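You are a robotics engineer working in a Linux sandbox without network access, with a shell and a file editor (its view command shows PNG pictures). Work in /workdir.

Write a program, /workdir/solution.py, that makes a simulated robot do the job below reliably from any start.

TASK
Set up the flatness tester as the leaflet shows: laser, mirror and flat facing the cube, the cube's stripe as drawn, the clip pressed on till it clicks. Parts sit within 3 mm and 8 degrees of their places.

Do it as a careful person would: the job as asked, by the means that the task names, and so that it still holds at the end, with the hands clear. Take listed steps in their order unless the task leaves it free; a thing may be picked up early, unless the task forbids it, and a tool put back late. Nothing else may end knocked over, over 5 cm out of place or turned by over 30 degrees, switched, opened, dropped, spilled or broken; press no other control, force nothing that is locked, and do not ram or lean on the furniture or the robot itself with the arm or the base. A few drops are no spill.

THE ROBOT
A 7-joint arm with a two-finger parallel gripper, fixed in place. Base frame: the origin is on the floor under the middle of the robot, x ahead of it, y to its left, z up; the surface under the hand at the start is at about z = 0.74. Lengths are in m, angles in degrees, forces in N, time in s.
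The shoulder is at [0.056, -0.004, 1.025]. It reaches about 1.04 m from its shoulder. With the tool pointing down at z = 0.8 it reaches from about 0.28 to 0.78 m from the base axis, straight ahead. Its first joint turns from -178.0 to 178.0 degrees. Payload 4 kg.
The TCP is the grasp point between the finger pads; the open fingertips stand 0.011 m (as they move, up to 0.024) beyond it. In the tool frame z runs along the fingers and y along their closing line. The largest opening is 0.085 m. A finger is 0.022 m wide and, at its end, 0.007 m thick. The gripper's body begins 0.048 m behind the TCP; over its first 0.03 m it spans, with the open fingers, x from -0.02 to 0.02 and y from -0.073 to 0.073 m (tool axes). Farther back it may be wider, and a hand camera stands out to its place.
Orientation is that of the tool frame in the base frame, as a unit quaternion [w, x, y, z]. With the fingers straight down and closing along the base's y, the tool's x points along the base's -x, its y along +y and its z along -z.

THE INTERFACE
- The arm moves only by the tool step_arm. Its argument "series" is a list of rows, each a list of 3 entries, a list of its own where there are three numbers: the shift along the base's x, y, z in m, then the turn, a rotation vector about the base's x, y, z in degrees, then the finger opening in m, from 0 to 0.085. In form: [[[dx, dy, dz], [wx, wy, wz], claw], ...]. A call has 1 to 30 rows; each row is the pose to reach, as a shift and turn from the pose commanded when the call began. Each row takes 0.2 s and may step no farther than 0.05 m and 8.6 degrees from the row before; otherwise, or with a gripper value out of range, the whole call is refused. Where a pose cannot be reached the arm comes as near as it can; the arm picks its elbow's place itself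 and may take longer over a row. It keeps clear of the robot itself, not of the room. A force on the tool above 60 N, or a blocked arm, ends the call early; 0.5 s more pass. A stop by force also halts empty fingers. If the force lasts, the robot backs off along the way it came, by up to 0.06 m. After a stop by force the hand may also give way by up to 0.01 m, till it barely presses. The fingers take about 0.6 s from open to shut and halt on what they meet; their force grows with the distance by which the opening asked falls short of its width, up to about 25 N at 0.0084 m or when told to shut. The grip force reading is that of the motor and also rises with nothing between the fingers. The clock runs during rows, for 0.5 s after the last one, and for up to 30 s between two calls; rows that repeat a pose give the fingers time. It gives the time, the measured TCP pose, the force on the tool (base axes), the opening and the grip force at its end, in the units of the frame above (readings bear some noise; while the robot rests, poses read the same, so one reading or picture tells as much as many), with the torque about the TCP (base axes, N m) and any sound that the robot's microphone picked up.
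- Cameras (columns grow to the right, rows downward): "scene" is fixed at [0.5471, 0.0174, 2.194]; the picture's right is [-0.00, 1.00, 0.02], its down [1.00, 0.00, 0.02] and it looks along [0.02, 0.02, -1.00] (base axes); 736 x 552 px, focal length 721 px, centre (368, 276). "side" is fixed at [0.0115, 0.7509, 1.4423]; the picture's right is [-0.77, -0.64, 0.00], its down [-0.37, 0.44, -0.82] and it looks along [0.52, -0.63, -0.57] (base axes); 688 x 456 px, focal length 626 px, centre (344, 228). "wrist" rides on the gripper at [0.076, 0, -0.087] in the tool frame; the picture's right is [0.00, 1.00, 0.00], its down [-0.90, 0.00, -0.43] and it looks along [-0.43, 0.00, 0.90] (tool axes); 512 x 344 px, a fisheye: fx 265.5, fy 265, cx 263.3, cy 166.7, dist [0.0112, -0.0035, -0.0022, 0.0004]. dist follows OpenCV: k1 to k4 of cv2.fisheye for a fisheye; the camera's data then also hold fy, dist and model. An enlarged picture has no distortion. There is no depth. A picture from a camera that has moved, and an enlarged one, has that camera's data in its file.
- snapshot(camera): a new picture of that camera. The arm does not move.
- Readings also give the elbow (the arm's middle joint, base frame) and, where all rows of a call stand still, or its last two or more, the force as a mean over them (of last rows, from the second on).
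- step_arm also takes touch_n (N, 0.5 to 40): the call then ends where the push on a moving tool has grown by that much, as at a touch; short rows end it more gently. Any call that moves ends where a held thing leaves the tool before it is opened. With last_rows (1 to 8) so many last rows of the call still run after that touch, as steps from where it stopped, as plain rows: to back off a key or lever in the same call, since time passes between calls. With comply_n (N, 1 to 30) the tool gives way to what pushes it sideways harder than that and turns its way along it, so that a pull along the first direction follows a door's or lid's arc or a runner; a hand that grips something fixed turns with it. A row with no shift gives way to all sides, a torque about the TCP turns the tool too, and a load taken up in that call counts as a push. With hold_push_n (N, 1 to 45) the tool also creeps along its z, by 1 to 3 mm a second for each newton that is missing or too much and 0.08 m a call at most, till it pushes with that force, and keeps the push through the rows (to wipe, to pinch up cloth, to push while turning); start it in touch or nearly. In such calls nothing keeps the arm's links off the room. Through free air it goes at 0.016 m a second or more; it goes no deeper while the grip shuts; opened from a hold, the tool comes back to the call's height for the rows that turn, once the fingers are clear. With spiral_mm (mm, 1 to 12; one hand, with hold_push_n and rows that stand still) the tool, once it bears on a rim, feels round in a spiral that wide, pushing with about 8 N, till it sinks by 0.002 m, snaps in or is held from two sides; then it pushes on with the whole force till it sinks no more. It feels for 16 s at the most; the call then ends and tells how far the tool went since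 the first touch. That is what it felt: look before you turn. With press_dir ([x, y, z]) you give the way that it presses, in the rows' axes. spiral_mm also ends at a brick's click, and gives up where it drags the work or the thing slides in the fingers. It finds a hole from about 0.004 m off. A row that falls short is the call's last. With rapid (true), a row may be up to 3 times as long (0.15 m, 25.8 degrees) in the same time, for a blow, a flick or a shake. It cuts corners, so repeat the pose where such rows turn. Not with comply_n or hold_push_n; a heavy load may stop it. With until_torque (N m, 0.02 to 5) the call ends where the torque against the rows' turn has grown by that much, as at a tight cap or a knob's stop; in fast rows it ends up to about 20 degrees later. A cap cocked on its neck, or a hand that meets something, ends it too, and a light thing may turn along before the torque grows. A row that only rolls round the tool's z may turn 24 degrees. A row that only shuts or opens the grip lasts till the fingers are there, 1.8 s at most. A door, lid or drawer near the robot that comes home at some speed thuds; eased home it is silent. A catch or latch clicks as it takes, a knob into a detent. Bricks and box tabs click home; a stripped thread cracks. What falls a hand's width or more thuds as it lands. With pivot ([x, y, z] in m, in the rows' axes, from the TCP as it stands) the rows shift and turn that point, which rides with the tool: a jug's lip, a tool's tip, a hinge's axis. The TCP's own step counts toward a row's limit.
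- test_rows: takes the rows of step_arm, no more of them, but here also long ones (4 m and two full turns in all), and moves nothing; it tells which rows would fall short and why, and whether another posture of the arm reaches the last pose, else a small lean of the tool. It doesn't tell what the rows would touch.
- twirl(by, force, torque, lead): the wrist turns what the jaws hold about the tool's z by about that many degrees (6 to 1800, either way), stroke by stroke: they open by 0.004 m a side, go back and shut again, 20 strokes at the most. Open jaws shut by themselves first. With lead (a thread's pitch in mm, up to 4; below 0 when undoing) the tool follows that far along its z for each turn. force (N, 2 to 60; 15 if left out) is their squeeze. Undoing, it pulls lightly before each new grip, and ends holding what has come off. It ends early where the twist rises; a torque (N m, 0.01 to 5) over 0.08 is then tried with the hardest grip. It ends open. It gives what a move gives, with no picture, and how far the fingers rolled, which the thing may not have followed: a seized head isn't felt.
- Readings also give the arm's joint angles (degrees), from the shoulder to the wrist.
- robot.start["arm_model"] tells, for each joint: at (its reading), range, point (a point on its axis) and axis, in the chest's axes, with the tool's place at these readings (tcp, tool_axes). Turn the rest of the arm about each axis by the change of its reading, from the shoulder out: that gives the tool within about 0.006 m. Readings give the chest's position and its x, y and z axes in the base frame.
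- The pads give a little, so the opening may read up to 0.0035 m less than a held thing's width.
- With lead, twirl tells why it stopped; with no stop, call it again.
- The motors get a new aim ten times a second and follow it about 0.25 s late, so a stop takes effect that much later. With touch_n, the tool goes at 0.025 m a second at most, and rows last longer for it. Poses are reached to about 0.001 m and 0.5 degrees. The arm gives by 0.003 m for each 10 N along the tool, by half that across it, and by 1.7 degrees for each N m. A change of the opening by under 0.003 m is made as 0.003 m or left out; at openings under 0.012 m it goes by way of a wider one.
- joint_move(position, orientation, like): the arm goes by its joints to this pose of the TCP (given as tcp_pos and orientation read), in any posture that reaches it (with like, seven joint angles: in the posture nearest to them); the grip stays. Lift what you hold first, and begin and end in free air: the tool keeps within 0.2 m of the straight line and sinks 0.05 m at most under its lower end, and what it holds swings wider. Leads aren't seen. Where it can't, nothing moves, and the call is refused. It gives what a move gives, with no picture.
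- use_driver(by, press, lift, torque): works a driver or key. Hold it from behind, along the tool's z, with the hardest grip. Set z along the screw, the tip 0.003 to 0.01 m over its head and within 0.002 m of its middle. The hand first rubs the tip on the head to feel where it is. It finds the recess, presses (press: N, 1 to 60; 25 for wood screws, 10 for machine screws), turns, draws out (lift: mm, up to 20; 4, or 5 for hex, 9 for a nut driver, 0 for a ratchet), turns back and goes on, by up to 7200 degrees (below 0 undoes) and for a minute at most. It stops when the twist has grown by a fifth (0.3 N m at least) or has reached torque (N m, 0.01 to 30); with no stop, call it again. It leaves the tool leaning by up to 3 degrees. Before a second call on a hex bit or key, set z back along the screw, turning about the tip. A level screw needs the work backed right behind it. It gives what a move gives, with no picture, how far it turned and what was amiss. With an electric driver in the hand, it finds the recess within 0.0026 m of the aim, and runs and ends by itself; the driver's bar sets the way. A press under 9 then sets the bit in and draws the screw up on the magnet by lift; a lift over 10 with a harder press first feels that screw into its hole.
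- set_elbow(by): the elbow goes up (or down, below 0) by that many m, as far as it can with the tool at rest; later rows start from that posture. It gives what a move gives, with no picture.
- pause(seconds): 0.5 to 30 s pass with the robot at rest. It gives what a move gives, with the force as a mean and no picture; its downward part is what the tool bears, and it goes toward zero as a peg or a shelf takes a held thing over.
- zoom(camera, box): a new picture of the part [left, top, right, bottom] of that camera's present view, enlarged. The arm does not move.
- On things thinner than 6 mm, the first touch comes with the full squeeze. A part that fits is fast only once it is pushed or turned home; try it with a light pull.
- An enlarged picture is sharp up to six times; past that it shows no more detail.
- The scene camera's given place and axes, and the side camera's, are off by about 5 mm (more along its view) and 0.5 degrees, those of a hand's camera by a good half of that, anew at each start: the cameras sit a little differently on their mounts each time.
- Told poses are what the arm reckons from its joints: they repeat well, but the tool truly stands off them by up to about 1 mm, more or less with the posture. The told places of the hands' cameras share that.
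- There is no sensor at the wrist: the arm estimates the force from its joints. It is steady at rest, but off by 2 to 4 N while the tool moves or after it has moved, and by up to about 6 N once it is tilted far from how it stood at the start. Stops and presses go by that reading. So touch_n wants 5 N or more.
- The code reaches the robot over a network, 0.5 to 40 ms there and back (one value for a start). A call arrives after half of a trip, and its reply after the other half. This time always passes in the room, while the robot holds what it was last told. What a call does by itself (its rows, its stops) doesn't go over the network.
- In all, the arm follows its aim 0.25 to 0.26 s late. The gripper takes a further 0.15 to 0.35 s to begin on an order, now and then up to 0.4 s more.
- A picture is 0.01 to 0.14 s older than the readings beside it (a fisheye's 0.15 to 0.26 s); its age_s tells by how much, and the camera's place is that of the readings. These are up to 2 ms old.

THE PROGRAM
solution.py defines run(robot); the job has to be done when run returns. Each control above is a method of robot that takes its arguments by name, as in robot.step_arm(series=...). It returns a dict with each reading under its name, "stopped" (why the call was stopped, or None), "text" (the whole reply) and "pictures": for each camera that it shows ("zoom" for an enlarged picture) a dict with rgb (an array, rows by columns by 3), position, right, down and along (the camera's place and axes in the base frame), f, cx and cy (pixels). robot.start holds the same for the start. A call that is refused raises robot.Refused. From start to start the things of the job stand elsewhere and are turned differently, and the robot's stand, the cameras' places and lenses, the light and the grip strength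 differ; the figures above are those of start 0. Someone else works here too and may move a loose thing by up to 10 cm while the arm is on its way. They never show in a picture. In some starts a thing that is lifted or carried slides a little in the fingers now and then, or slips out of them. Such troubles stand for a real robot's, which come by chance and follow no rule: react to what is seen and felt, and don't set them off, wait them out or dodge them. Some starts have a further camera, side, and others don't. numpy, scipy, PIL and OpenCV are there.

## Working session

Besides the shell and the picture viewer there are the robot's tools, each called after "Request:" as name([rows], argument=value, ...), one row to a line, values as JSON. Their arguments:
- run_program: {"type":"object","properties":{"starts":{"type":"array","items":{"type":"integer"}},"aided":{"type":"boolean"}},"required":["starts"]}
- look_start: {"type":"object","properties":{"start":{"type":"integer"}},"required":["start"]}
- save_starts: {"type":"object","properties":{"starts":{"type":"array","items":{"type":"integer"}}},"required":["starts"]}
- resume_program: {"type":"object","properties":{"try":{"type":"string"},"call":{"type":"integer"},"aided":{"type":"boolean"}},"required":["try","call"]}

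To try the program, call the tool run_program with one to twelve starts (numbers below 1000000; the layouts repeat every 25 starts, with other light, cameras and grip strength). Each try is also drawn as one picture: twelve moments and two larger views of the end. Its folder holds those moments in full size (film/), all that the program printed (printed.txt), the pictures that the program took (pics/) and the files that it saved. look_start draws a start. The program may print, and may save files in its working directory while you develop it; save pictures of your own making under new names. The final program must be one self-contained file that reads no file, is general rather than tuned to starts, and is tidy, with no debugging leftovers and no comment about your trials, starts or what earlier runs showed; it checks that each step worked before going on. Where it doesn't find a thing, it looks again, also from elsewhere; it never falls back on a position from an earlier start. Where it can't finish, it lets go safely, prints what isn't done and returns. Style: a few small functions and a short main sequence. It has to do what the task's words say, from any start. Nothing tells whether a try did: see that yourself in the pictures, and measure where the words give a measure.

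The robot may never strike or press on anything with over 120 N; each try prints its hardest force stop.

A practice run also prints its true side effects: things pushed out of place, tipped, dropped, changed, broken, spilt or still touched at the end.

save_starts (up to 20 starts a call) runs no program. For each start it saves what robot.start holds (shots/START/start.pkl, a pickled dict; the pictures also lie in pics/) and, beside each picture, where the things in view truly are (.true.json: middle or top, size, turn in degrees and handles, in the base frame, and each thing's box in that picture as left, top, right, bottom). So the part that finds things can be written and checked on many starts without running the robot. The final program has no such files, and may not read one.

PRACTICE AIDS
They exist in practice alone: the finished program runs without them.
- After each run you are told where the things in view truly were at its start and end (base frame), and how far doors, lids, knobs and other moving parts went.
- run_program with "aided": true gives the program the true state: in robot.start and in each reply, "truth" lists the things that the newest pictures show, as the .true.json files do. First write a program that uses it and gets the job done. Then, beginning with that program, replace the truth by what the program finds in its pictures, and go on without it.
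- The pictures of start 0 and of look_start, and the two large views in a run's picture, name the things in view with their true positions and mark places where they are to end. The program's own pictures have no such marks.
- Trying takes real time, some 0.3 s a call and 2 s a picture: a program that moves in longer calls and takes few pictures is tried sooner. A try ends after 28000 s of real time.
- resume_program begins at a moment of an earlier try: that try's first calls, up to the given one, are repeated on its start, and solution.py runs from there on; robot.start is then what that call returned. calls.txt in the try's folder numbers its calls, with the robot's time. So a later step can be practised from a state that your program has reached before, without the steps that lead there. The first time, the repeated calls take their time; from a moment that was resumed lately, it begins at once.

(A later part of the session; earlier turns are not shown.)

```bash
cd /workdir; cat my/lg.sh my/mv.sh my/ed.py my/mont.py; ls runs; ls runs/013_start3 | head -30; grep -n PRINT runs/013_start3/log.txt | head -20; grep -n PRINT runs/013_start11/log.txt | head -20
```

```text
#!/bin/bash
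# lg.sh run from to : log without moves
grep -v '    mv' /workdir/runs/$1/log.txt | sed -n "$2,$3p" | sed -E 's/ +/ /g; s/\[ /[/g; s/ \]/]/g; s/score //' | cut -c1-${4:-150}
#!/bin/bash
# mv.sh run pattern before after : raw log around a pattern
grep -m1 -B$3 -A$4 -- "$2" /workdir/runs/$1/log.txt | sed -E 's/ +/ /g; s/\[ /[/g; s/ \]/]/g; s/score //; s/np.float64//g' | cut -c1-${5:-190}
def edit(p, *pairs):
    p='/workdir/'+p; s=open(p).read()
    for a,b in pairs:
        if isinstance(a,tuple):
            i=s.index(a[0]); j=s.index(a[1],i) if a[1] else len(s); s=s[:i]+b+s[j:]
        else:
            assert s.count(a)==1,(p,a,s.count(a)); s=s.replace(a,b)
    open(p,'w').write(s)
import sys, cv2, numpy as np
def mont(files, out, cols=3, scale=1.0, rot=False):
    ims=[cv2.imread(f) if isinstance(f,str) else f for f in files]
    ims=[cv2.resize(i,None,fx=scale,fy=scale,interpolation=cv2.INTER_AREA if scale<1 else cv2.INTER_CUBIC) for i in ims]
    if rot: ims=[cv2.rotate(i,cv2.ROTATE_180) for i in ims]
    h=max(i.shape[0] for i in ims); w=max(i.shape[1] for i in ims)
    rows=(len(ims)+cols-1)//cols
    M=np.zeros((rows*h,cols*w,3),np.uint8)
    for k,i in enumerate(ims):
        M[k//cols*h:k//cols*h+i.shape[0],k%cols*w:k%cols*w+i.shape[1]]=i
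    cv2.imwrite(out,M)
if __name__=='__main__':
    mont(sys.argv[4:],sys.argv[1],int(sys.argv[2]),float(sys.argv[3]))
002_start0
003_start7
004_start9
005_start0
006_start0
007_start0
008_start0
009_start0
010_start0
011_start1
011_start10
011_start11
011_start2
011_start3
011_start4
011_start5
011_start6
011_start7
011_start8
011_start9
012_start0
012_start1
012_start10
012_start11
012_start2
012_start3
012_start4
012_start5
012_start6
012_start7
012_start8
012_start9
013_start0
013_start11
013_start3
013_start4
013_start5
013_start6
calls.txt
end.pkl
f001_find_board_BOARD.jpg
f002_find_board_BOARD.jpg
f003_find_board_BOARD.jpg
f004_find_board_BOARD.jpg
f005_find_board_BOARD.jpg
f006_find_board_BOARD.jpg
f007_locate_BLOCK.jpg
f008_locate_BLOCK.jpg
f009_locate_FACED_PLATE.jpg
f010_locate_FACED_PLATE.jpg
f011_locate_FACED_PLATE.jpg
f012_locate_FACED_PLATE.jpg
f013_locate_FACED_PLATE.jpg
f014_locate_FACED_PLATE.jpg
f015_locate_FACED_PLATE.jpg
f016_locate_FACED_PLATE.jpg
f017_locate_FACED_PLATE.jpg
f018_locate_FACED_PLATE.jpg
f019_locate_FACED_PLATE.jpg
f020_locate_FACED_PLATE.jpg
f021_locate_FACED_PLATE.jpg
f022_locate_FACED_PLATE.jpg
f023_locate_FACED_PLATE.jpg
f024_locate_FACED_PLATE.jpg
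f025_locate_FACED_PLATE.jpg
f026_locate_FACED_PLATE.jpg
f027_locate_FACED_PLATE.jpg
f028_find_board_BOARD.jpg
84:[ 640] PRINT Looking again: the mirror was not found
316:[1478] PRINT Looking again: the clip did not stay where it was put
473:[2101] PRINT Looking again: the clip was not found
553:[2371] PRINT Looking again: there is no room to grip the cradle
634:[2634] PRINT Looking again: the fingers missed the cradle
712:[2844] PRINT Looking again: there is no room to grip the cradle
783:[3081] PRINT Looking again: there is no room to grip the cradle
872:[3500] PRINT Looking again: there is no room to grip the cradle
943:[3877] PRINT Looking again: there is no room to grip the cradle
1015:[4219] PRINT Looking again: there is no room to grip the cradle
1085:[4416] PRINT Looking again: there is no room to grip the cradle
1155:[4589] PRINT Looking again: there is no room to grip the cradle
1224:[4788] PRINT Looking again: there is no room to grip the cradle
1295:[4981] PRINT Looking again: there is no room to grip the cradle
1299:[4996] PRINT Not done: cradle in its place, laser in its place, clip in its place, flat holder in its place, mirror holder in its place, screen holder in its place, lens holder in its place, flat in its place, mirror in its place, screen in its place, lens in its place, clip clicked
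141:[ 864] PRINT Looking again: the seat is not where it was
275:[1187] PRINT Looking again: the seat has slid too far in the fingers
313:[1305] PRINT Looking again: the board was not found
478:[1877] PRINT Looking again: the board is not where it was
589:[2215] PRINT Looking again: the fingers missed the seat
668:[2421] PRINT Looking again: the fingers missed the seat
746:[2615] PRINT Looking again: the fingers missed the seat
824:[2797] PRINT Looking again: the fingers missed the seat
892:[2965] PRINT Looking again: there is no room to grip the seat
962:[3164] PRINT Looking again: there is no room to grip the seat
1051:[3585] PRINT Looking again: there is no room to grip the seat
1120:[3928] PRINT Looking again: there is no room to grip the seat
1187:[4235] PRINT Looking again: there is no room to grip the seat
1255:[4411] PRINT Looking again: there is no room to grip the seat
1259:[4421] PRINT Not done: seat in its place, cube in its place, laser in its place, clip in its place, flat holder in its place, mirror holder in its place, screen holder in its place, lens holder in its place, flat in its place, mirror in its place, screen in its place, lens in its place, clip clicked
```

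View /workdir/start0/pics/000_scene.png

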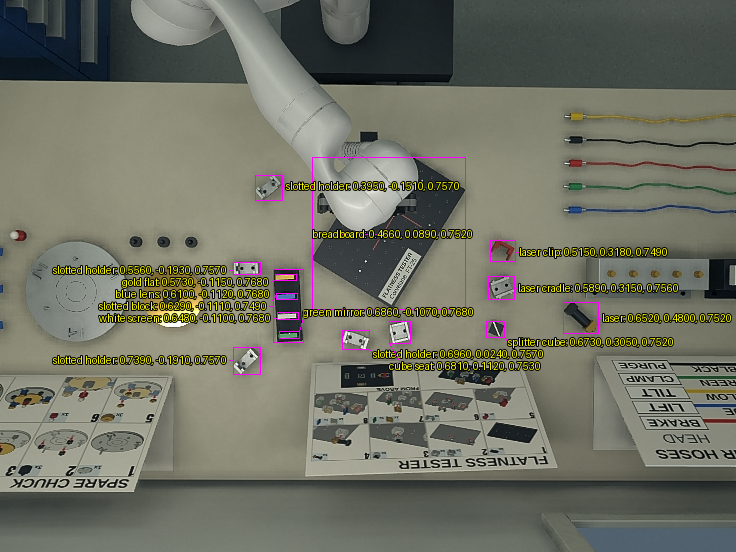

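```bash
cd /workdir; my/lg.sh 013_start3 262 320 170; echo; grep -n "" runs/013_start3/log.txt | sed -n '296,316p' | sed -E 's/ +/ /g' | cut -c1-200
```

```text
[2101] fit#151 locate CLIP 0.48 [642.3 209.9 772.8] [91.3 -0.2 90.1] moved [-15.8 0.2 -2.] [0.2 -0. 1.6]
[2101] fit#152 locate CLIP 0.59 [647. 210.2 774.7] [91.6 -1.1 78.9] moved [-11.3 0.4 2.6] [0.7 -11.3 7.9]
[2101] PRINT Looking again: the clip was not found
[2101] WITHDRAW
[2106] SURVEY
[2169] FIND_BOARD
[2178] fit#153 find_board BOARD 0.97 [681.6 101.5 739.4] [-87.7 0.1 -0.2] moved [0.6 1.6 -0.1] [-0.4 0.1 -179.8]
[2183] fit#154 find_board BOARD 0.94 [680.8 103.7 739.2] [-87.5 0.1 -0.1] moved [-0.2 3.8 -0.4] [-0.2 0.1 -179.6]
[2189] fit#155 find_board BOARD 0.87 [682.7 101.4 738.8] [-87.7 -0. -0.2] moved [1.6 1.6 -0.8] [-0.3 -0.1 -179.8]
[2193] fit#156 find_board BOARD 0.96 [681.4 100.9 738.8] [-87.5 0. 0.3] moved [0.3 1. -0.8] [0.5 0.1 -179.6]
[2198] fit#157 find_board BOARD 0.97 [682.4 101.1 739.2] [-87.7 0.1 0.1] moved [1.3 1.2 -0.4] [0.1 0.1 -179.9]
[2201] fit#158 find_board BOARD 0.96 [681.2 101.8 739.4] [-87.5 -0.1 -0.1] moved [0.2 2. -0.2] [-0.1 -0.1 -179.6]
[2222] fit#159 locate BLOCK 0.55 [677.6 -107.1 737.1] [93.3 -0. -0.2] moved [-2.1 1.6 0.8] [0. -0. -0.1]
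[2223] fit#160 locate BLOCK 0.94 [679.9 -110.2 740.7] [93.3 0.4 -0.1] moved [0.2 -1.4 4.4] [-0.4 0. -0.1]
[2225] fit#161 locate FACED_PLATE 0.90 [623.9 -112.7 746.7] [-86.8 0.1 0.1] moved [-0.9 1.3 1.5] [0.3 -0. -0.2]
[2228] fit#162 locate FACED_PLATE 0.82 [737.6 -106.1 746.2] [-86.8 0.2 0.3] moved [-0.5 1.6 1.2] [0.2 -0.1 -0.2]
[2231] fit#163 locate CLEAR_PLATE 0.76 [699.9 -107.9 747.4] [-86.8 0.5 0.4] moved [0.1 1.9 1.3] [0.2 -0.1 -0.1]
[2231] fit#164 locate CLEAR_PLATE 0.77 [699.9 -107.4 747.7] [-86.9 1. 0.4] moved [0.1 2.2 1.7] [0.7 -0.1 -0.1]
[2238] fit#165 locate CLEAR_PLATE 0.73 [661.4 -111.2 746.7] [-86.7 0.1 0.3] moved [-0.5 0.3 1.5] [0.3 -0.3 -0.1]
[2238] fit#166 locate CLEAR_PLATE 0.83 [660.7 -113.2 745.] [-86.6 -1.4 -0.7] moved [-0.9 -1.1 -0.1] [-1.3 0.6 -0.]
[2242] fit#167 locate SEAT 0.83 [683.3 71. 757.1] [-87.4 -0.4 -0.] moved [-0.1 -0.2 0.] [-0.2 0.1 -0.]
[2246] fit#168 locate LASER 0.49 [677.7 199.3 776.9] [-87.4 -0.1 4.5] moved [-0.8 0.9 2.] [0. -0.1 0.7]
[2246] fit#169 locate LASER 0.68 [678.3 199.4 777.1] [-86.5 -0.1 7.4] moved [-0.6 0.9 2.1] [0.1 -3. 1.6]
[2250] fit#170 locate CRADLE 0.45 [635.2 -108.8 764.6] [92.9 4.2 -178.8] moved [2.6 4. -1.7] [0.2 -0.1 -2.]
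[2250] fit#171 locate CRADLE 0.69 [634.8 -111.3 761.2] [93.4 -0. 179.9] moved [2.5 2.8 -5.2] [4.5 -1.1 -1.4]
[2253] fit#172 locate CUBE 0.91 [683.6 70.9 775.8] [-87.6 -0.1 0.3] moved [0.2 -0.9 0.2] [-0.2 -0.1 0.1]
[2256] fit#173 locate HOLDER 0.76 [507.8 87. 740.1] [-102. 0.2 0.] moved [0. 0.8 1.6] [0.1 -0. -0.]
[2256] fit#174 locate HOLDER 0.76 [507.8 87.1 740.2] [-102. 0.3 0.] moved [0. 0.8 1.7] [0.2 -0. -0.]
[2260] fit#175 locate HOLDER 0.76 [554.5 -228.8 739.9] [-12.8 -0.1 0.2] moved [-0.9 -0.4 1.4] [0.1 -0. -0.2]
[2261] fit#176 locate HOLDER 0.74 [554.5 -228.8 739.9] [-12.8 -0.1 0.3] moved [-0.9 -0.4 1.4] [0.2 0. -0.2]
[2264] fit#177 locate HOLDER 0.84 [496.7 -160. 739.9] [-155.1 0.1 0.3] moved [-0.2 1. 1.6] [-0. -0.1 -0.]
[2268] fit#178 locate HOLDER 0.80 [768.4 -189.4 740.4] [151.4 0.4 0.] moved [-1.1 1.8 1.] [0.1 -0.1 -0.1]
[2268] fit#179 locate HOLDER 0.80 [768.4 -189.3 740.5] [151.4 0.4 0.] moved [-1.1 1.8 1.] [0.1 -0.1 -0.1]
[2268] FIND clip
[2282] IDENTIFY clip
[2294] fit#180 locate CLIP 0.31 [641.5 192.1 776.3] [106.5 -0.2 89.7] moved [-0.3 6.2 -0.4] [0.3 0.3 -158.1]
[2295] fit#181 locate CLIP 0.30 [641.1 192.4 775.9] [106. -0.8 88.8] moved [-0.6 6.4 -0.6] [1.5 1.2 -152.6]
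[2295] IDENTIFY clip
[2299] fit#182 locate CLIP 0.57 [661. 201.3 776.8] [93.7 -0. 91.1] moved [-2. 6.5 -0.] [-1.7 -0.1 -176.6]
[2299] fit#183 locate CLIP 0.67 [660.7 203.9 772.7] [93.7 0.9 91.2] moved [-2.2 9.1 -4.1] [-1.7 -1.3 -170.6]
[2299] INSTALL cradle
[2371] PRINT Looking again: there is no room to grip the cradle
[2371] WITHDRAW
[2392] SURVEY
[2448] FIND_BOARD
[2457] fit#184 find_board BOARD 0.98 [682. 101.3 741.2] [-87.8 0.1 -0.2] moved [0.3 -0.2 0.6] [-0.2 0.2 -180.]
[2461] fit#185 find_board BOARD 0.96 [682.6 100.1 740.6] [-87.7 -0.1 0.] moved [1. -1.4 0.] [0.1 -0. -179.9]
[2466] fit#186 find_board BOARD 0.87 [681.5 101.4 740.5] [-87.9 -0. -0.3] moved [-0.1 -0.2 -0.1] [0.4 -0.1 180.]
[2470] fit#187 find_board BOARD 0.97 [682.4 102.8 741.1] [-87.6 0.1 0.3] moved [0.6 1.2 0.6] [0.6 0.2 -179.7]
[2476] fit#188 find_board BOARD 0.98 [682.2 101.8 740.9] [-87.7 0.1 0.2] moved [0.5 0.3 0.3] [0.5 0.2 -179.8]
[2481] fit#189 find_board BOARD 0.97 [681.9 101.3 740.9] [-87.7 -0.2 -0.1] moved [0.2 -0.2 0.3] [-0. -0.2 -179.8]
[2507] fit#190 locate BLOCK 0.96 [679.9 -109.9 738.4] [93.4 0.2 -0.1] moved [0.1 0.4 -2.3] [0.2 0. 0.1]
[2510] fit#191 locate FACED_PLATE 0.89 [623.7 -114.2 745.4] [-86.6 -0.1 -0.] moved [-0.1 -1.4 -1.3] [-0.2 0.1 0.2]
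[2514] fit#192 locate FACED_PLATE 0.87 [737.7 -107.6 745.9] [-86.7 0.3 0.2] moved [0.1 -1.5 -0.3] [0. 0.2 0.1]
[2516] fit#193 locate CLEAR_PLATE 0.87 [699.7 -108.7 746.2] [-86.8 0.7 0.3] moved [-0.1 -0.8 -1.2] [0.2 0.1 0.1]
[2518] fit#194 locate CLEAR_PLATE 0.79 [662.4 -112.3 746.1] [-86.7 0. 0.1] moved [1.1 -1.1 -0.6] [-0.1 0.2 0.]
[2518] fit#195 locate CLEAR_PLATE 0.87 [662.3 -112.8 746.6] [-86.6 -0.7 -0.3] moved [1.1 -1.3 -0.1] [-0.9 0.5 0.1]
[2522] fit#196 locate SEAT 0.82 [682.9 71.7 755.] [-87. -0.4 -0.1] moved [-0.7 1.1 -0.7] [-0. 0. 0.2]
[2525] fit#197 locate LASER 0.71 [679.3 198.6 776.9] [-86.4 -0. 7.4] moved [0.9 -0.8 -0.3] [0. 0. 0.1]

296:[1438] mv11 [447.8 174.8 789.2] [ 60 -45 0] e [-0.4 0. 0.1] 0.4 F [1.4, -1.4, -1.5] w48.8 J [ -16 47 -18 138 -128 36 15] t689 
297:[1439] fit#78 locate CLIP score 0.73 [466.4 209.5 748.8] [-133.8 -89.7 -166.3] moved [-1.1 1.4 0.6] [ 0.4 -0.2 -0. ]
298:[1439] fit#79 locate CLIP score 0.80 [466.5 209.6 749.2] [-125.3 -88.5 -174.8] moved [-1.1 1.6 0.7] [ 1.4 -0.9 0. ]
299:[1441] mv2 [447.1 175.7 789.3] [ 60 -45 -1] e [ 0.1 -0.4 0.1] 0.4 F [0.6, -1.2, -1.0] w48.8 J [ -15 47 -17 139 -129 38 16] t691 
300:[1442] mv6 [447. 176.2 767.4] [ 60 -45 0] e [ 0. 0.1 -0.2] 0.2 F [1.3, -1.4, -1.7] w48.8 J [ -14 51 -14 138 -131 41 20] t692 {'touch_n': 10} 
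301:[1444] mv2 [447.4 176.3 767.9] [ 60 -45 0] e [0.4 0.2 0.4] 0.3 F [0.7, -2.0, -2.1] w38.9 J [ -14 51 -14 138 -131 40 19] t694 
302:[1446] mv3 [447.4 175.7 787.6] [ 60 -45 0] e [ 0.3 -0.5 -0. ] 0.2 F [1.3, -1.2, -2.6] w38.9 J [ -15 47 -16 138 -128 38 15] t695 
303:[1446] INSERT
304:[1459] mv29 [578.3 159.9 852.4] [-115 33 0] e [0.2 0.2 0.4] 0.4 F [-0.4, -0.6, -1.5] w38.9 J [-33 52 -55 104 27 24 39] t702 
305:[1463] mv9 [678.9 180.8 855. ] [-88 45 0] e [ 0.3 -0.3 -0.2] 0.2 F [-0.2, -0.7, -2.9] w38.9 J [-27 78 -73 61 27 64 76] t705 
306:[1465] fit#80 measure_held CLIP score 0.86 [677.7 204.4 811.5] [-88.1 8.1 -0.1] moved [-0.4 2.9 -5.1] [8.3 0.4 0. ]
307:[1465] fit#81 line_up CRADLE score 0.85 [678. 199.3 756.9] [-87.9 0. -0. ] moved [ 0.1 -0.6 -0.4] [0. 0. 0.1]
308:[1467] mv3 [679.4 182.1 838.9] [-88 37 0] e [0.5 0.1 0.2] 0.3 F [-0.5, -0.6, -1.2] w38.9 J [-24 75 -68 62 30 63 72] t706 
309:[1472] mv10 [679. 181.9 827.3] [-88 37 0] e [ 0.1 -0.1 5.4] 0.0 F [-2.1, -2.0, 6.3] w38.9 J [-24 76 -68 62 31 62 72] t709 {'touch_n': 8} 
310:[1472] RELEASE
311:[1474] mv2 [678.8 181.8 827.3] [-88 37 0] e [-0.2 -0.1 0. ] 0.2 F [0.0, -1.2, -1.7] w50.0 J [-24 76 -67 62 31 62 72] t710 
312:[1475] mv3 [678.4 182.8 846.1] [-88 37 0] e [-0.5 0.9 -5.2] 0.1 F [0.1, -1.2, -2.5] w50.0 J [-24 74 -68 61 30 64 71] t711 
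313:[1476] mv3 [678.3 140.9 839.5] [-90 40 0] e [ 0.3 -1. -0.3] 0.1 F [0.9, -1.4, -1.8] w50.0 J [-30 76 -69 63 28 63 75] t713 
314:[1478] fit#82 locate CLIP score 0.31 [677.4 207.6 777.6] [-87.9 0.1 -0.1] moved [-0.5 8.3 1.6] [0.1 0.1 0. ]
315:[1478] fit#83 locate CLIP score 0.37 [677.6 204.9 779.9] [-87.7 -3.7 -0.2] moved [-0.3 6.6 3.9] [-3.7 0.1 0.1]
316:[1478] PRINT Looking again: the clip did not stay where it was put
```

```bash
cd /workdir; d=runs/013_start3; python3 my/mont.py /tmp/m.png 3 0.62 $d/f078* $d/f080* $d/f081* $d/f083* $(ls $d/f169* $d/f171*); ls $d/film | head -30; ls $d | grep -v '^f[0-9]'
```

```text
00_0s.png
01_39s.png
02_168s.png
03_269s.png
04_409s.png
05_624s.png
06_979s.png
07_1355s.png
08_1689s.png
09_1984s.png
10_2438s.png
11_2724s.png
calls.txt
end.pkl
film
film.png
fits.pkl
log.txt
pics
printed.txt
solution.py
survey1.pkl
survey10.pkl
survey11.pkl
survey12.pkl
survey13.pkl
survey14.pkl
survey2.pkl
survey3.pkl
survey4.pkl
survey5.pkl
survey6.pkl
survey7.pkl
survey8.pkl
survey9.pkl
```

View /tmp/m.png

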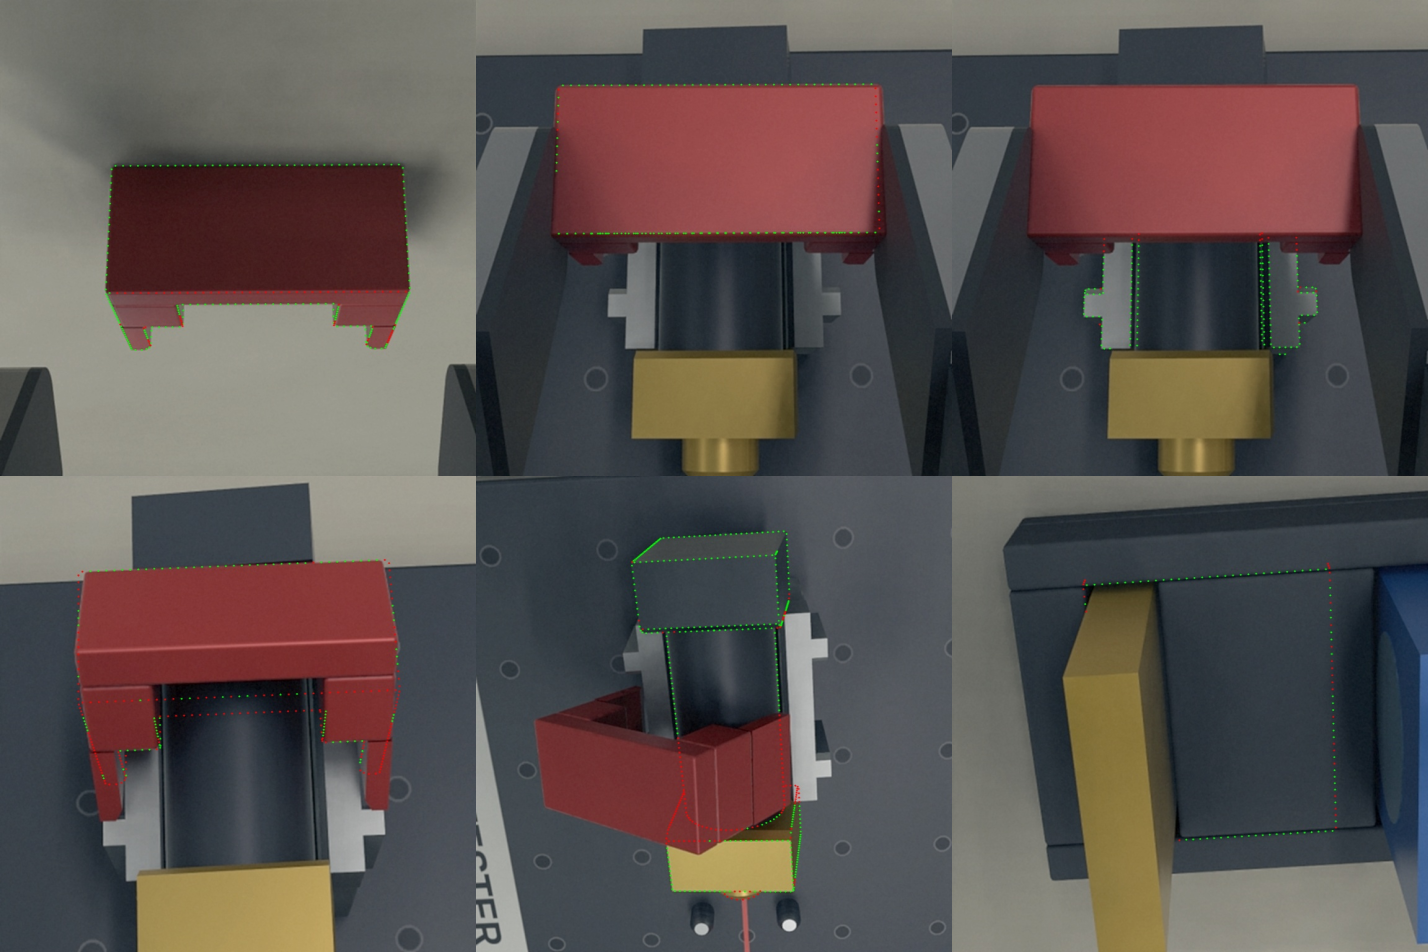

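```bash
cd /workdir; sed -n '118,141p;250,313p' runs/013_start11/log.txt | sed -E 's/ +/ /g; s/\[ /[/g; s/ \]/]/g; s/score //; s/np.float64//g' | cut -c1-180 | grep -v 'locate \(HOLDER\|CLEAR\|FACED\|CLIP\|LASER\|CUBE\)' | awk 'NR<=26 || /fit|PRINT|[A-Z]{4}|plan/'
```

```text
[834] fit#28 locate CRADLE 0.67 [558.7 523.5 740.7] [32. 0. -0.1] moved [0.3 0.9 0.2] [0. 0. 0.]
[835] mv2 [554. 520.4 803.5] [-148 5 0] e [-0.2 -0.3 -0.4] 0.1 F [2.8, 0.3, -2.7] w48.4 J [45 67 -6 38 7 71 -18] t369 
[837] mv8 [554.3 520.4 770.5] [-148 5 0] e [0.1 -0.3 -0.5] 0.1 F [1.6, -0.5, -0.7] w48.0 J [46 69 -6 39 7 67 -18] t371 {'touch_n': 10} 
[839] mv2 [554.4 520.5 770.8] [-148 5 0] e [0.2 -0.1 -0.1] 0.1 F [1.3, -0.4, -0.8] w38.0 J [45 69 -6 39 7 67 -18] t372 
[840] mv3 [554.5 520.9 791.1] [-148 5 0] e [0.2 0.3 0.3] 0.1 F [0.6, 1.6, -4.3] w38.0 J [46 68 -6 38 7 70 -18] t374 
[840] INSERT
[845] mv21 [694.5 243.9 821.1] [92 5 0] e [0.1 -0.3 -0.2] 0.3 F [5.0, 1.0, -0.2] w38.0 J [28 66 16 38 -10 80 -106] t379 
[846] fit#29 measure_held CRADLE 0.76 [694.8 239.5 790.4] [-88.5 0.4 -0.2] moved [-0.2 0.8 -0.9] [0.1 0.2 -0.4]
[847] fit#30 line_up BOARD_CLOSE 0.76 [698.8 141.9 739.9] [-88.1 0. -0.] moved [1. 1. 0.4] [0. 0. 0.1]
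[848] mv3 [694.8 244.7 798.3] [92 5 0] e [-0.4 0.2 -0.3] 0.2 F [0.4, 0.6, 0.1] w38.0 J [28 67 16 40 -10 76 -106] t380 
[851] mv8 [695.2 244.2 786.9] [92 5 0] e [-0. -0.3 0.8] 0.1 F [1.5, -0.3, 1.9] w38.0 J [28 68 16 40 -10 75 -106] t382 {'touch_n': 8} 
[851] RELEASE
[852] mv2 [695.3 244.3 785.7] [92 5 0] e [0.1 -0.1 -0.6] 0.1 F [2.5, 1.5, 0.6] w49.2 J [28 68 16 40 -10 75 -106] t384 
[853] mv3 [694.9 244.3 810.] [92 5 0] e [-0.3 -0.1 -0.1] 0.1 F [2.2, 1.9, -0.8] w48.8 J [28 66 16 39 -10 78 -106] t385 
[854] mv4 [695.6 252.1 846.7] [90 0 0] e [-0. 0.2 0.] 0.1 F [1.8, 0.9, -0.4] w48.8 J [26 63 15 38 -13 79 -107] t386 
[856] fit#31 locate CRADLE 0.76 [695.6 239.9 757.] [-87.9 0.1 -0.1] moved [0. 0.1 1.1] [0.1 0.1 0.2]
[856] fit#32 locate CRADLE 0.75 [695.6 239.9 757.1] [-87.9 0.1 -0.2] moved [-0. 0. 1.1] [0.1 0.2 0.2]
[856] INSTALL seat
[858] plan seat axis 0 costs 0.6 [('0.0', (0.0), [86.0, -0.0, 0.0]), ('0.0', (0.0), [-178.0, -0.0, -0.0])] tcp [0. 0. 35.9] [699.8 111.9 755.9] [-88.1 0. -0.] (True,)
[858] PICK seat
[862] mv9 [479.4 283.1 796.2] [86 0 0] e [-0.1 0.2 0.1] 0.4 F [2.4, 0.5, -1.5] w46.0 J [42 44 14 93 -14 45 -116] t391 
[864] fit#33 locate SEAT 0.17 [483.3 281.4 739.6] [176.1 -0.2 -0.1] moved [3.9 -1.6 0.4] [-0. 0.1 0.2]
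[864] fit#34 locate SEAT 0.18 [483.5 277.2 739.8] [175.8 1.2 -0.1] moved [3.7 -5.8 0.6] [-0.1 -1.3 -0.1]
[864] PRINT Looking again: the seat is not where it was
[1157] mv8 [416. 278.7 781.1] [-50 40 0] e [0.3 0.1 9.] 0.1 F [2.8, 0.2, -0.3] w36.0 J [-10 61 -41 95 -2 48 113] t586 {'touch_n': 8} ['stopped in row 6: the force on the tool chang
[1157] RELEASE
[1161] fit#69 locate SEAT 0.87 [415.4 278.8 758.7] [-140.3 -0.2 90.1] moved [-0.8 0.7 0.6] [-0.3 0.1 -0.3]
[1162] plan seat axis 0 costs 0.9 [('1.7', (0.0), [130.0, 35.0, 0.0]), ('3.9', (0.0), [2.0, -55.0, 0.0])] tcp [0. 23.9 29.5] [698.3 111.4 758.6] [91.7 -0. -0.] (True,)
[1162] PICK seat
[1167] fit#70 locate SEAT 0.76 [413.3 282.2 759.3] [-140.2 -0.2 90.2] moved [-2. 3.4 0.6] [-0.1 -0.1 0.1]
[1167] fit#71 locate SEAT 0.84 [413.8 282.2 756.8] [-140.3 0.1 90.1] moved [-1.6 3.4 -1.9] [0.3 -0.2 0.1]
[1172] INSERT
[1179] fit#72 measure_held SEAT 0.83 [700. 110.9 794.9] [91.1 0.2 -3.3] moved [1.2 -0.6 0.4] [-0.2 -3.3 -0.5]
[1179] fit#73 line_up BOARD_CLOSE 0.53 [694.1 140.7 741.8] [-88.4 0. -0.] moved [-3.3 -0.7 -0.7] [0. 0. -0.1]
[1186] fit#74 measure_held SEAT 0.80 [693. 111.2 791.] [91.7 0. 10.4] moved [0.4 0.2 -3.] [-0.3 10.1 0.1]
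[1187] fit#75 line_up BOARD_CLOSE 0.66 [698. 140.9 740.7] [-88.3 0. -0.] moved [3.9 0.2 -1.1] [0. 0. 0.1]
[1187] PRINT Looking again: the seat has slid too far in the fingers
[1187] WITHDRAW
[1197] SURVEY
[1263] FIND_BOARD
[1277] fit#76 find_board BOARD 0.47 [699.2 125.4 742.4] [-88.2 0.1 0.2] moved [-2.1 12.8 2.6] [0.1 -0.3 -0.1]
[1284] fit#77 find_board BOARD 0.44 [699.6 112.3 741.8] [91.5 0.3 -0.2] moved [-1.7 -0.4 1.9] [-0.2 0.5 179.5]
[1291] fit#78 find_board BOARD 0.30 [700. 132.2 732.9] [-88.3 0.1 2.2] moved [-1.6 19.5 -6.9] [0.2 -2.3 -0.3]
[1296] fit#79 find_board BOARD 0.49 [697.9 126.7 742.] [-88.1 -0.2 0.] moved [-3.4 14. 2.2] [-0.2 -0.2 -0.]
[1301] fit#80 find_board BOARD 0.50 [699.9 107.9 741.9] [-87.9 -0. -0.2] moved [-1.3 -4.8 2.1] [-0. 0.1 0.1]
[1305] fit#81 find_board BOARD 0.57 [698.4 123.7 742.1] [-88.2 -0.1 -0.2] moved [-2.9 11.1 2.2] [-0. 0.1 -0.2]
[1305] PRINT Looking again: the board was not found
```

```bash
cd /workdir; my/lg.sh 013_start11 1 200 150 | awk '/fit#(3[3-9]|[4-7][0-9]) |plan|PRINT|SET_DOWN|FIND|IDENT/' | grep -v 'locate \(HOLDER\|CLEAR\|FACED\|CLIP\|LASER\|CUBE\)' | sed -n '/fit#33/,/fit#70/p'; d=runs/013_start11; python3 my/mont.py /tmp/m.png 3 0.62 $d/f033* $d/f069* $d/f071* $d/f072* $d/f074* $d/f076*
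```

```text
[864] fit#33 locate SEAT 0.17 [483.3 281.4 739.6] [176.1 -0.2 -0.1] moved [3.9 -1.6 0.4] [-0. 0.1 0.2]
[864] fit#34 locate SEAT 0.18 [483.5 277.2 739.8] [175.8 1.2 -0.1] moved [3.7 -5.8 0.6] [-0.1 -1.3 -0.1]
[864] PRINT Looking again: the seat is not where it was
[924] FIND_BOARD
[936] fit#35 find_board BOARD 0.63 [697.7 144.2 741.5] [-88.4 -0.6 -0.8] moved [2.3 -18.1 1.3] [-1.2 -1.1 -179.8]
[940] fit#36 find_board BOARD 0.59 [698.1 150. 739.4] [-88.3 -0.2 0.] moved [2.6 -12.3 -0.9] [0.2 -0.4 -179.7]
[944] fit#37 find_board BOARD 0.83 [697.9 140.8 739.7] [-88.3 -0.1 -0.3] moved [2.4 -21.5 -0.6] [-0.3 -0.2 -179.7]
[948] fit#38 find_board BOARD 0.55 [696.7 147.6 738.] [-88.2 -0. -0.2] moved [1.2 -14.7 -2.2] [-0.3 -0.1 -179.6]
[952] fit#39 find_board BOARD 0.55 [698. 149.7 739.1] [-88.1 -0. -0.] moved [2.4 -12.7 -1.1] [0.1 -0.1 -179.5]
[956] fit#40 find_board BOARD 0.56 [697.7 147.8 739.4] [-88.1 -0.2 0.1] moved [2.1 -14.5 -0.8] [0.3 -0.4 -179.4]
[1004] fit#41 locate BLOCK 0.57 [703.5 -92. 737.1] [92.4 -0.2 0.1] moved [-2.1 2.6 -2.4] [0.2 0.1 0.]
[1004] fit#42 locate BLOCK 0.60 [702.2 -93.5 734.7] [92.4 1.9 0.2] moved [-3.4 1.5 -4.9] [-1.9 0. -0.]
[1018] fit#47 locate SEAT 0.13 [477.5 274. 739.6] [175.9 -0.1 -0.1] moved [-1.9 -9. 0.4] [-0. 0. 0.]
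[1019] fit#48 locate SEAT 0.13 [478.3 272. 737.7] [172.2 0.8 1.9] moved [-1.3 -10.5 -1.5] [-2.1 -0.6 -3.7]
[1026] fit#50 locate CRADLE 0.77 [695.4 240. 760.8] [-88.1 -0. -0.] moved [0.9 -5.2 1.6] [-0.1 -0.1 -0.]
[1026] fit#51 locate CRADLE 0.77 [695.4 240. 760.8] [-88.1 -0.1 0.] moved [0.9 -5.2 1.7] [-0.2 -0.2 -0.]
[1049] FIND seat
[1086] IDENTIFY seat
[1096] fit#59 locate SEAT 0.78 [524. 254.7 768.3] [-6.3 -0.1 -180.] moved [2.2 -0.4 2.1] [0. -0. -90.2]
[1097] fit#60 locate SEAT 0.82 [524.1 254.7 768.3] [-6.5 -0.3 -178.7] moved [2.3 -0.2 2.2] [1.3 0.7 -84.4]
[1098] plan cradle axis 0 costs 1.1 [('0.0', np.float64(0.0), [-178.0, 5.0, 0.0]), ('0.0', np.float64(0.0), [-178.0, 5.0, 0.0])] tcp [0. -1.8 36.6] [6
[1101] fit#61 locate CRADLE 0.86 [694.9 240. 759.3] [-88. 0. -0.2] moved [-0.4 -0. -1.5] [0.1 0.2 0.1]
[1107] fit#62 measure_held CRADLE 0.78 [694.6 244.8 793.6] [-88.8 -0.4 -0.4] moved [0.1 0.2 -0.2] [-0.4 0.2 -0.3]
[1107] fit#63 line_up BOARD_CLOSE 0.70 [697.4 141.4 742.5] [-88.3 0. 0.] moved [0.1 -5.9 0.5] [0. -0. -0.]
[1114] fit#64 locate CRADLE 0.89 [695.7 240.2 759.8] [-88.3 0.1 -0.2] moved [1.2 0.9 1.3] [0.1 0.2 0.1]
[1131] plan seat axis 0 costs 0.4 [('3.2', np.float64(0.0), [84.0, -50.0, -0.0]), ('2.6', np.float64(0.0), [-50.0, 40.0, 0.0])] tcp [0. 14.7 0.5] [416
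[1138] fit#65 locate SEAT 0.66 [524.1 246.4 768.3] [-5.7 0.3 179.3] moved [-0. -8.5 0.] [-0.6 0.5 0.6]
[1138] fit#66 locate SEAT 0.66 [524.1 246.3 768.3] [-5.7 0.3 179.3] moved [-0. -8.5 0.] [-0.7 0.5 0.6]
[1143] SET_DOWN
[1153] fit#67 measure_held SEAT 0.46 [411.2 284.3 772.2] [-140.5 0.6 71.] moved [-3.8 5.4 -6.2] [15. 11.7 -0.3]
[1154] fit#68 measure_held SEAT 0.45 [415.7 280.6 782.2] [-140.3 1.7 88.8] moved [0.2 2.2 -0.1] [1.9 -0.5 -0.2]
[1161] fit#69 locate SEAT 0.87 [415.4 278.8 758.7] [-140.3 -0.2 90.1] moved [-0.8 0.7 0.6] [-0.3 0.1 -0.3]
[1162] plan seat axis 0 costs 0.9 [('1.7', np.float64(0.0), [130.0, 35.0, 0.0]), ('3.9', np.float64(0.0), [2.0, -55.0, 0.0])] tcp [0. 23.9 29.5] [698.
[1167] fit#70 locate SEAT 0.76 [413.3 282.2 759.3] [-140.2 -0.2 90.2] moved [-2. 3.4 0.6] [-0.1 -0.1 0.1]
```

View /tmp/m.png

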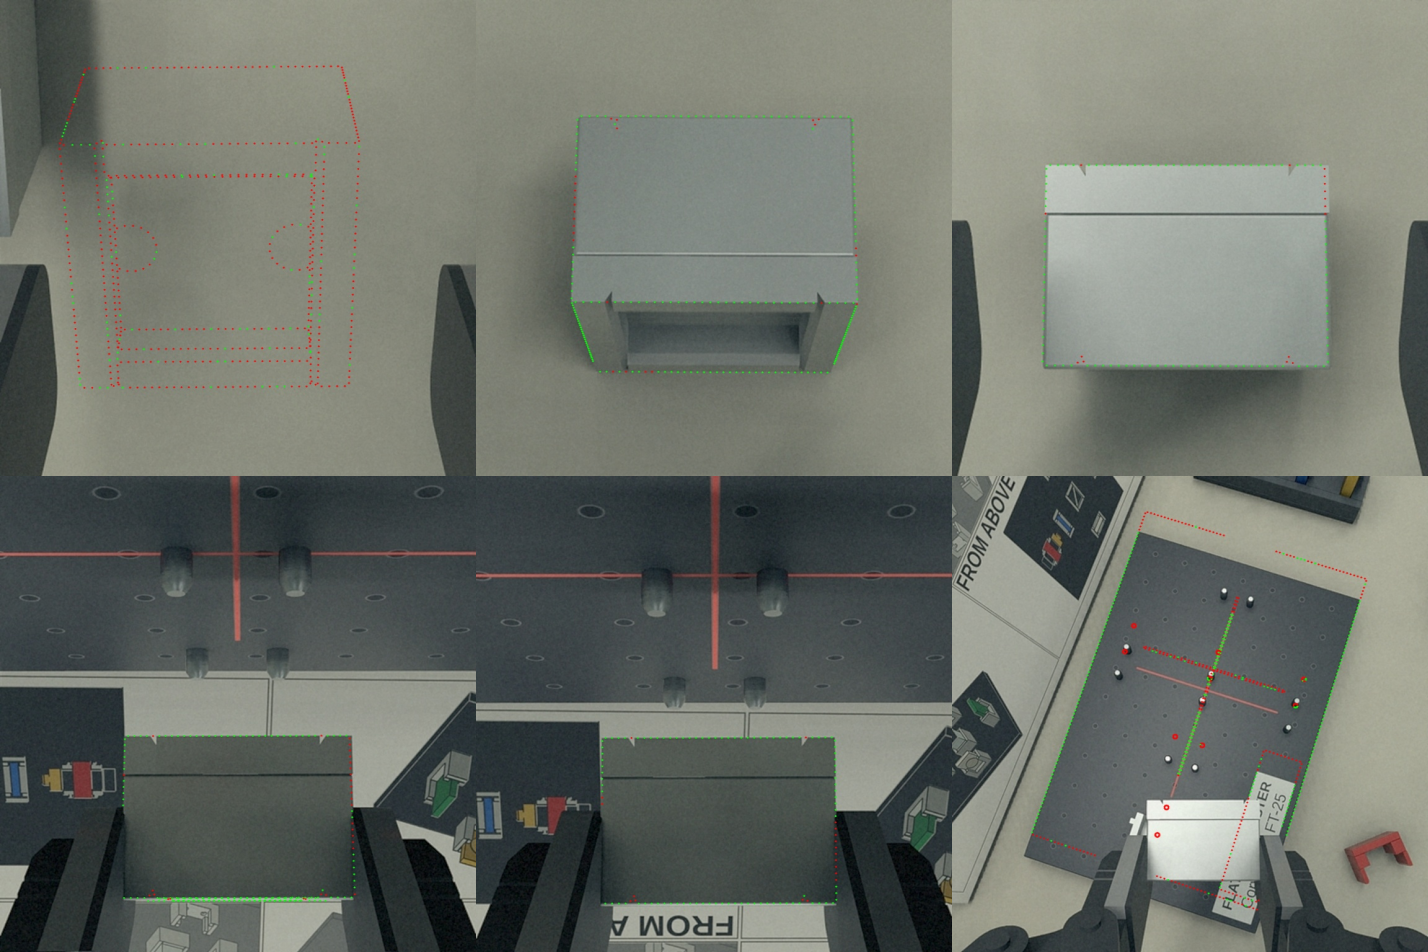

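```bash
cd /workdir; f=runs/013_start0/log.txt; n=$(grep -n 'PRINT' $f | grep -m1 cube | cut -d: -f1); sed -n "$((n-32)),$((n))p" $f | sed -E 's/ +/ /g; s/\[ /[/g; s/ \]/]/g; s/score //; s/np.float64//g' | cut -c1-170; cat runs/013_start0/printed.txt | head -20
```

```text
[1513] PICK seat
[1516] mv9 [680.6 112.7 797.1] [-77 -6 0] e [-0.1 0.2 -0.6] 0.5 F [1.0, 0.0, 0.0] w46.2 J [11 57 -4 61 10 62 85] t712 
[1518] fit#84 locate SEAT 0.85 [679.6 111.6 737.9] [103.1 0. 0.1] moved [-1.4 0.6 -2.] [0.2 0.2 0.1]
[1519] mv2 [679.6 112.6 797.6] [-77 -5 0] e [0.3 -0.4 0.5] 0.2 F [1.3, -0.2, 0.1] w46.2 J [11 57 -4 62 9 62 86] t713 
[1521] mv7 [679.1 113. 767.] [-77 -5 0] e [-0.2 -0. -0.8] 0.2 F [1.9, -0.5, -0.1] w46.2 J [12 59 -2 63 8 58 86] t715 {'touch_n': 10} 
[1523] mv2 [679.2 112.9 767.4] [-77 -5 0] e [-0.1 -0.1 -0.2] 0.2 F [2.3, -0.6, -0.1] w35.9 J [12 59 -2 63 8 58 86] t717 
[1525] mv3 [679.5 113.2 787.6] [-77 -5 0] e [0.3 0.2 0.1] 0.1 F [2.7, -1.1, -1.3] w35.9 J [12 58 -2 62 8 61 86] t718 
[1525] INSERT
[1534] mv21 [441.4 104.3 821.6] [149 -5 0] e [0. 0.2 0.5] 0.2 F [1.1, -0.5, -3.1] w35.9 J [31 34 27 111 -25 44 -20] t722 
[1536] fit#85 measure_held SEAT 0.83 [439.9 105.8 793.5] [-31.6 0.2 -0.5] moved [-0.1 1. 1.] [-0.3 0.6 -0.1]
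[1536] fit#86 line_up BOARD_CLOSE 0.75 [466. 88.8 740.2] [148.6 0. 0.] moved [0.3 -0.3 0.1] [-0. -0. -0.]
[1540] mv3 [442. 102.8 796.2] [149 -5 0] e [0.3 0. -0.1] 0.2 F [2.3, -1.2, -0.5] w35.9 J [29 36 24 113 -28 40 -17] t724 
[1544] mv8 [441.3 103. 783.8] [149 -5 0] e [-0.4 0.2 -0.] 0.3 F [1.9, -1.4, 1.5] w35.9 J [28 38 23 113 -29 38 -16] t726 {'touch_n': 8} 
[1544] RELEASE
[1546] mv2 [441.3 103.1 783.9] [149 -5 0] e [-0.2 0.3 0.1] 0.2 F [1.8, -1.5, 2.2] w46.2 J [28 38 23 113 -29 38 -16] t728 
[1547] mv3 [441.3 103.1 807.8] [149 -5 0] e [-0.2 0.2 -0.] 0.1 F [1.6, 0.4, 0.3] w46.2 J [30 35 26 112 -28 42 -18] t729 
[1549] mv4 [430.1 109.9 844.1] [150 0 0] e [0.2 -0.5 0.1] 0.3 F [1.6, -0.1, 0.2] w46.2 J [38 29 30 116 -22 41 -24] t730 
[1551] fit#87 locate SEAT 0.80 [440. 104.7 755.1] [-31.8 0.1 -0.1] moved [-0.3 0.3 -1.1] [-0. 0.1 -0.4]
[1551] fit#88 locate SEAT 0.79 [439.9 104.7 755.1] [-31.8 0.2 -0.2] moved [-0.4 0.3 -1.1] [-0.1 0.3 -0.4]
[1551] INSTALL cube
[1553] plan cube axis 1 costs 0.6 [('0.0', (0.0), [158.0, 0.0, -0.0]), ('0.2', (0.0), [-32.0, 0.0, -0.0])] tcp [-0. 0. 34.6] [440. 104.7 774.6] [148.2 -0.1 0.1] (True,)
[1553] PICK cube
[1557] mv11 [672.5 305.8 797.5] [158 0 0] e [-0.3 0.2 -0.1] 0.3 F [0.2, -1.4, -0.4] w35.5 J [34 66 26 42 -25 75 -38] t735 
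[1559] fit#89 locate CUBE 0.93 [672.6 306.1 739.5] [-22.1 -0. -0.] moved [-0.2 0.4 -0.7] [-0.4 0.2 0.1]
[1560] mv2 [672.8 305.6 797.3] [158 0 0] e [0.2 -0.5 -0.2] 0.4 F [0.2, -1.4, -0.3] w35.5 J [34 66 26 42 -25 75 -38] t736 
[1562] mv6 [672.8 306.7 773.8] [158 0 0] e [0.2 0.6 -0.3] 0.3 F [1.4, -1.1, 0.6] w35.5 J [34 68 26 43 -25 73 -38] t738 {'touch_n': 10} 
[1564] mv2 [672.7 306.3 774.5] [158 0 0] e [0. -0. 0.5] 0.2 F [1.9, -1.1, 0.5] w25.2 J [34 68 26 43 -25 73 -38] t739 
[1566] mv3 [672.6 306.1 793.9] [158 0 0] e [-0.1 -0.2 -0.2] 0.2 F [1.0, -1.0, -0.7] w25.2 J [34 67 26 42 -24 75 -39] t740 
[1566] INSERT
[1577] mv26 [440.1 104.3 842.9] [-32 0 0] e [0.3 0.1 -0.1] 0.4 F [2.0, -1.2, -0.5] w25.2 J [2 30 -18 112 14 40 120] t746 
[1579] fit#90 measure_held CUBE 0.49 [436.8 105.3 800.7] [149.7 -8.8 -1.4] moved [-2. -0.7 -8.] [5.9 6.6 1.7]
[1579] fit#91 measure_held CUBE 0.45 [436.5 104.5 795.3] [149.2 -9.2 -0.9] moved [-2.2 -1.5 -13.5] [5.7 7.2 1.3]
[1579] PRINT Looking again: the cube is not in the hand as it was
Looking again: the mirror was not found
Looking again: the cradle was not found
Looking again: the cube is not in the hand as it was
Looking again: stopped in row 5: the held thing left the tool; the commanded pose is now the measured one
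Looking again: the seat has slid too far in the fingers
Looking again: it found no way there; nothing moved
Looking again: it found no way there; nothing moved
Looking again: it found no way there; nothing moved
Looking again: it found no way there; nothing moved
Looking again: it found no way there; nothing moved
Looking again: it found no way there; nothing moved
Looking again: it found no way there; nothing moved
Looking again: it found no way there; nothing moved
Looking again: it found no way there; nothing moved
Not done: seat in its place, cube in its place, laser in its place, clip in its place, flat holder in its place, mirror holder in its place, screen holder in its place, lens holder in its place, flat in its place, mirror in its place, screen in its place, lens in its place, clip clicked
```

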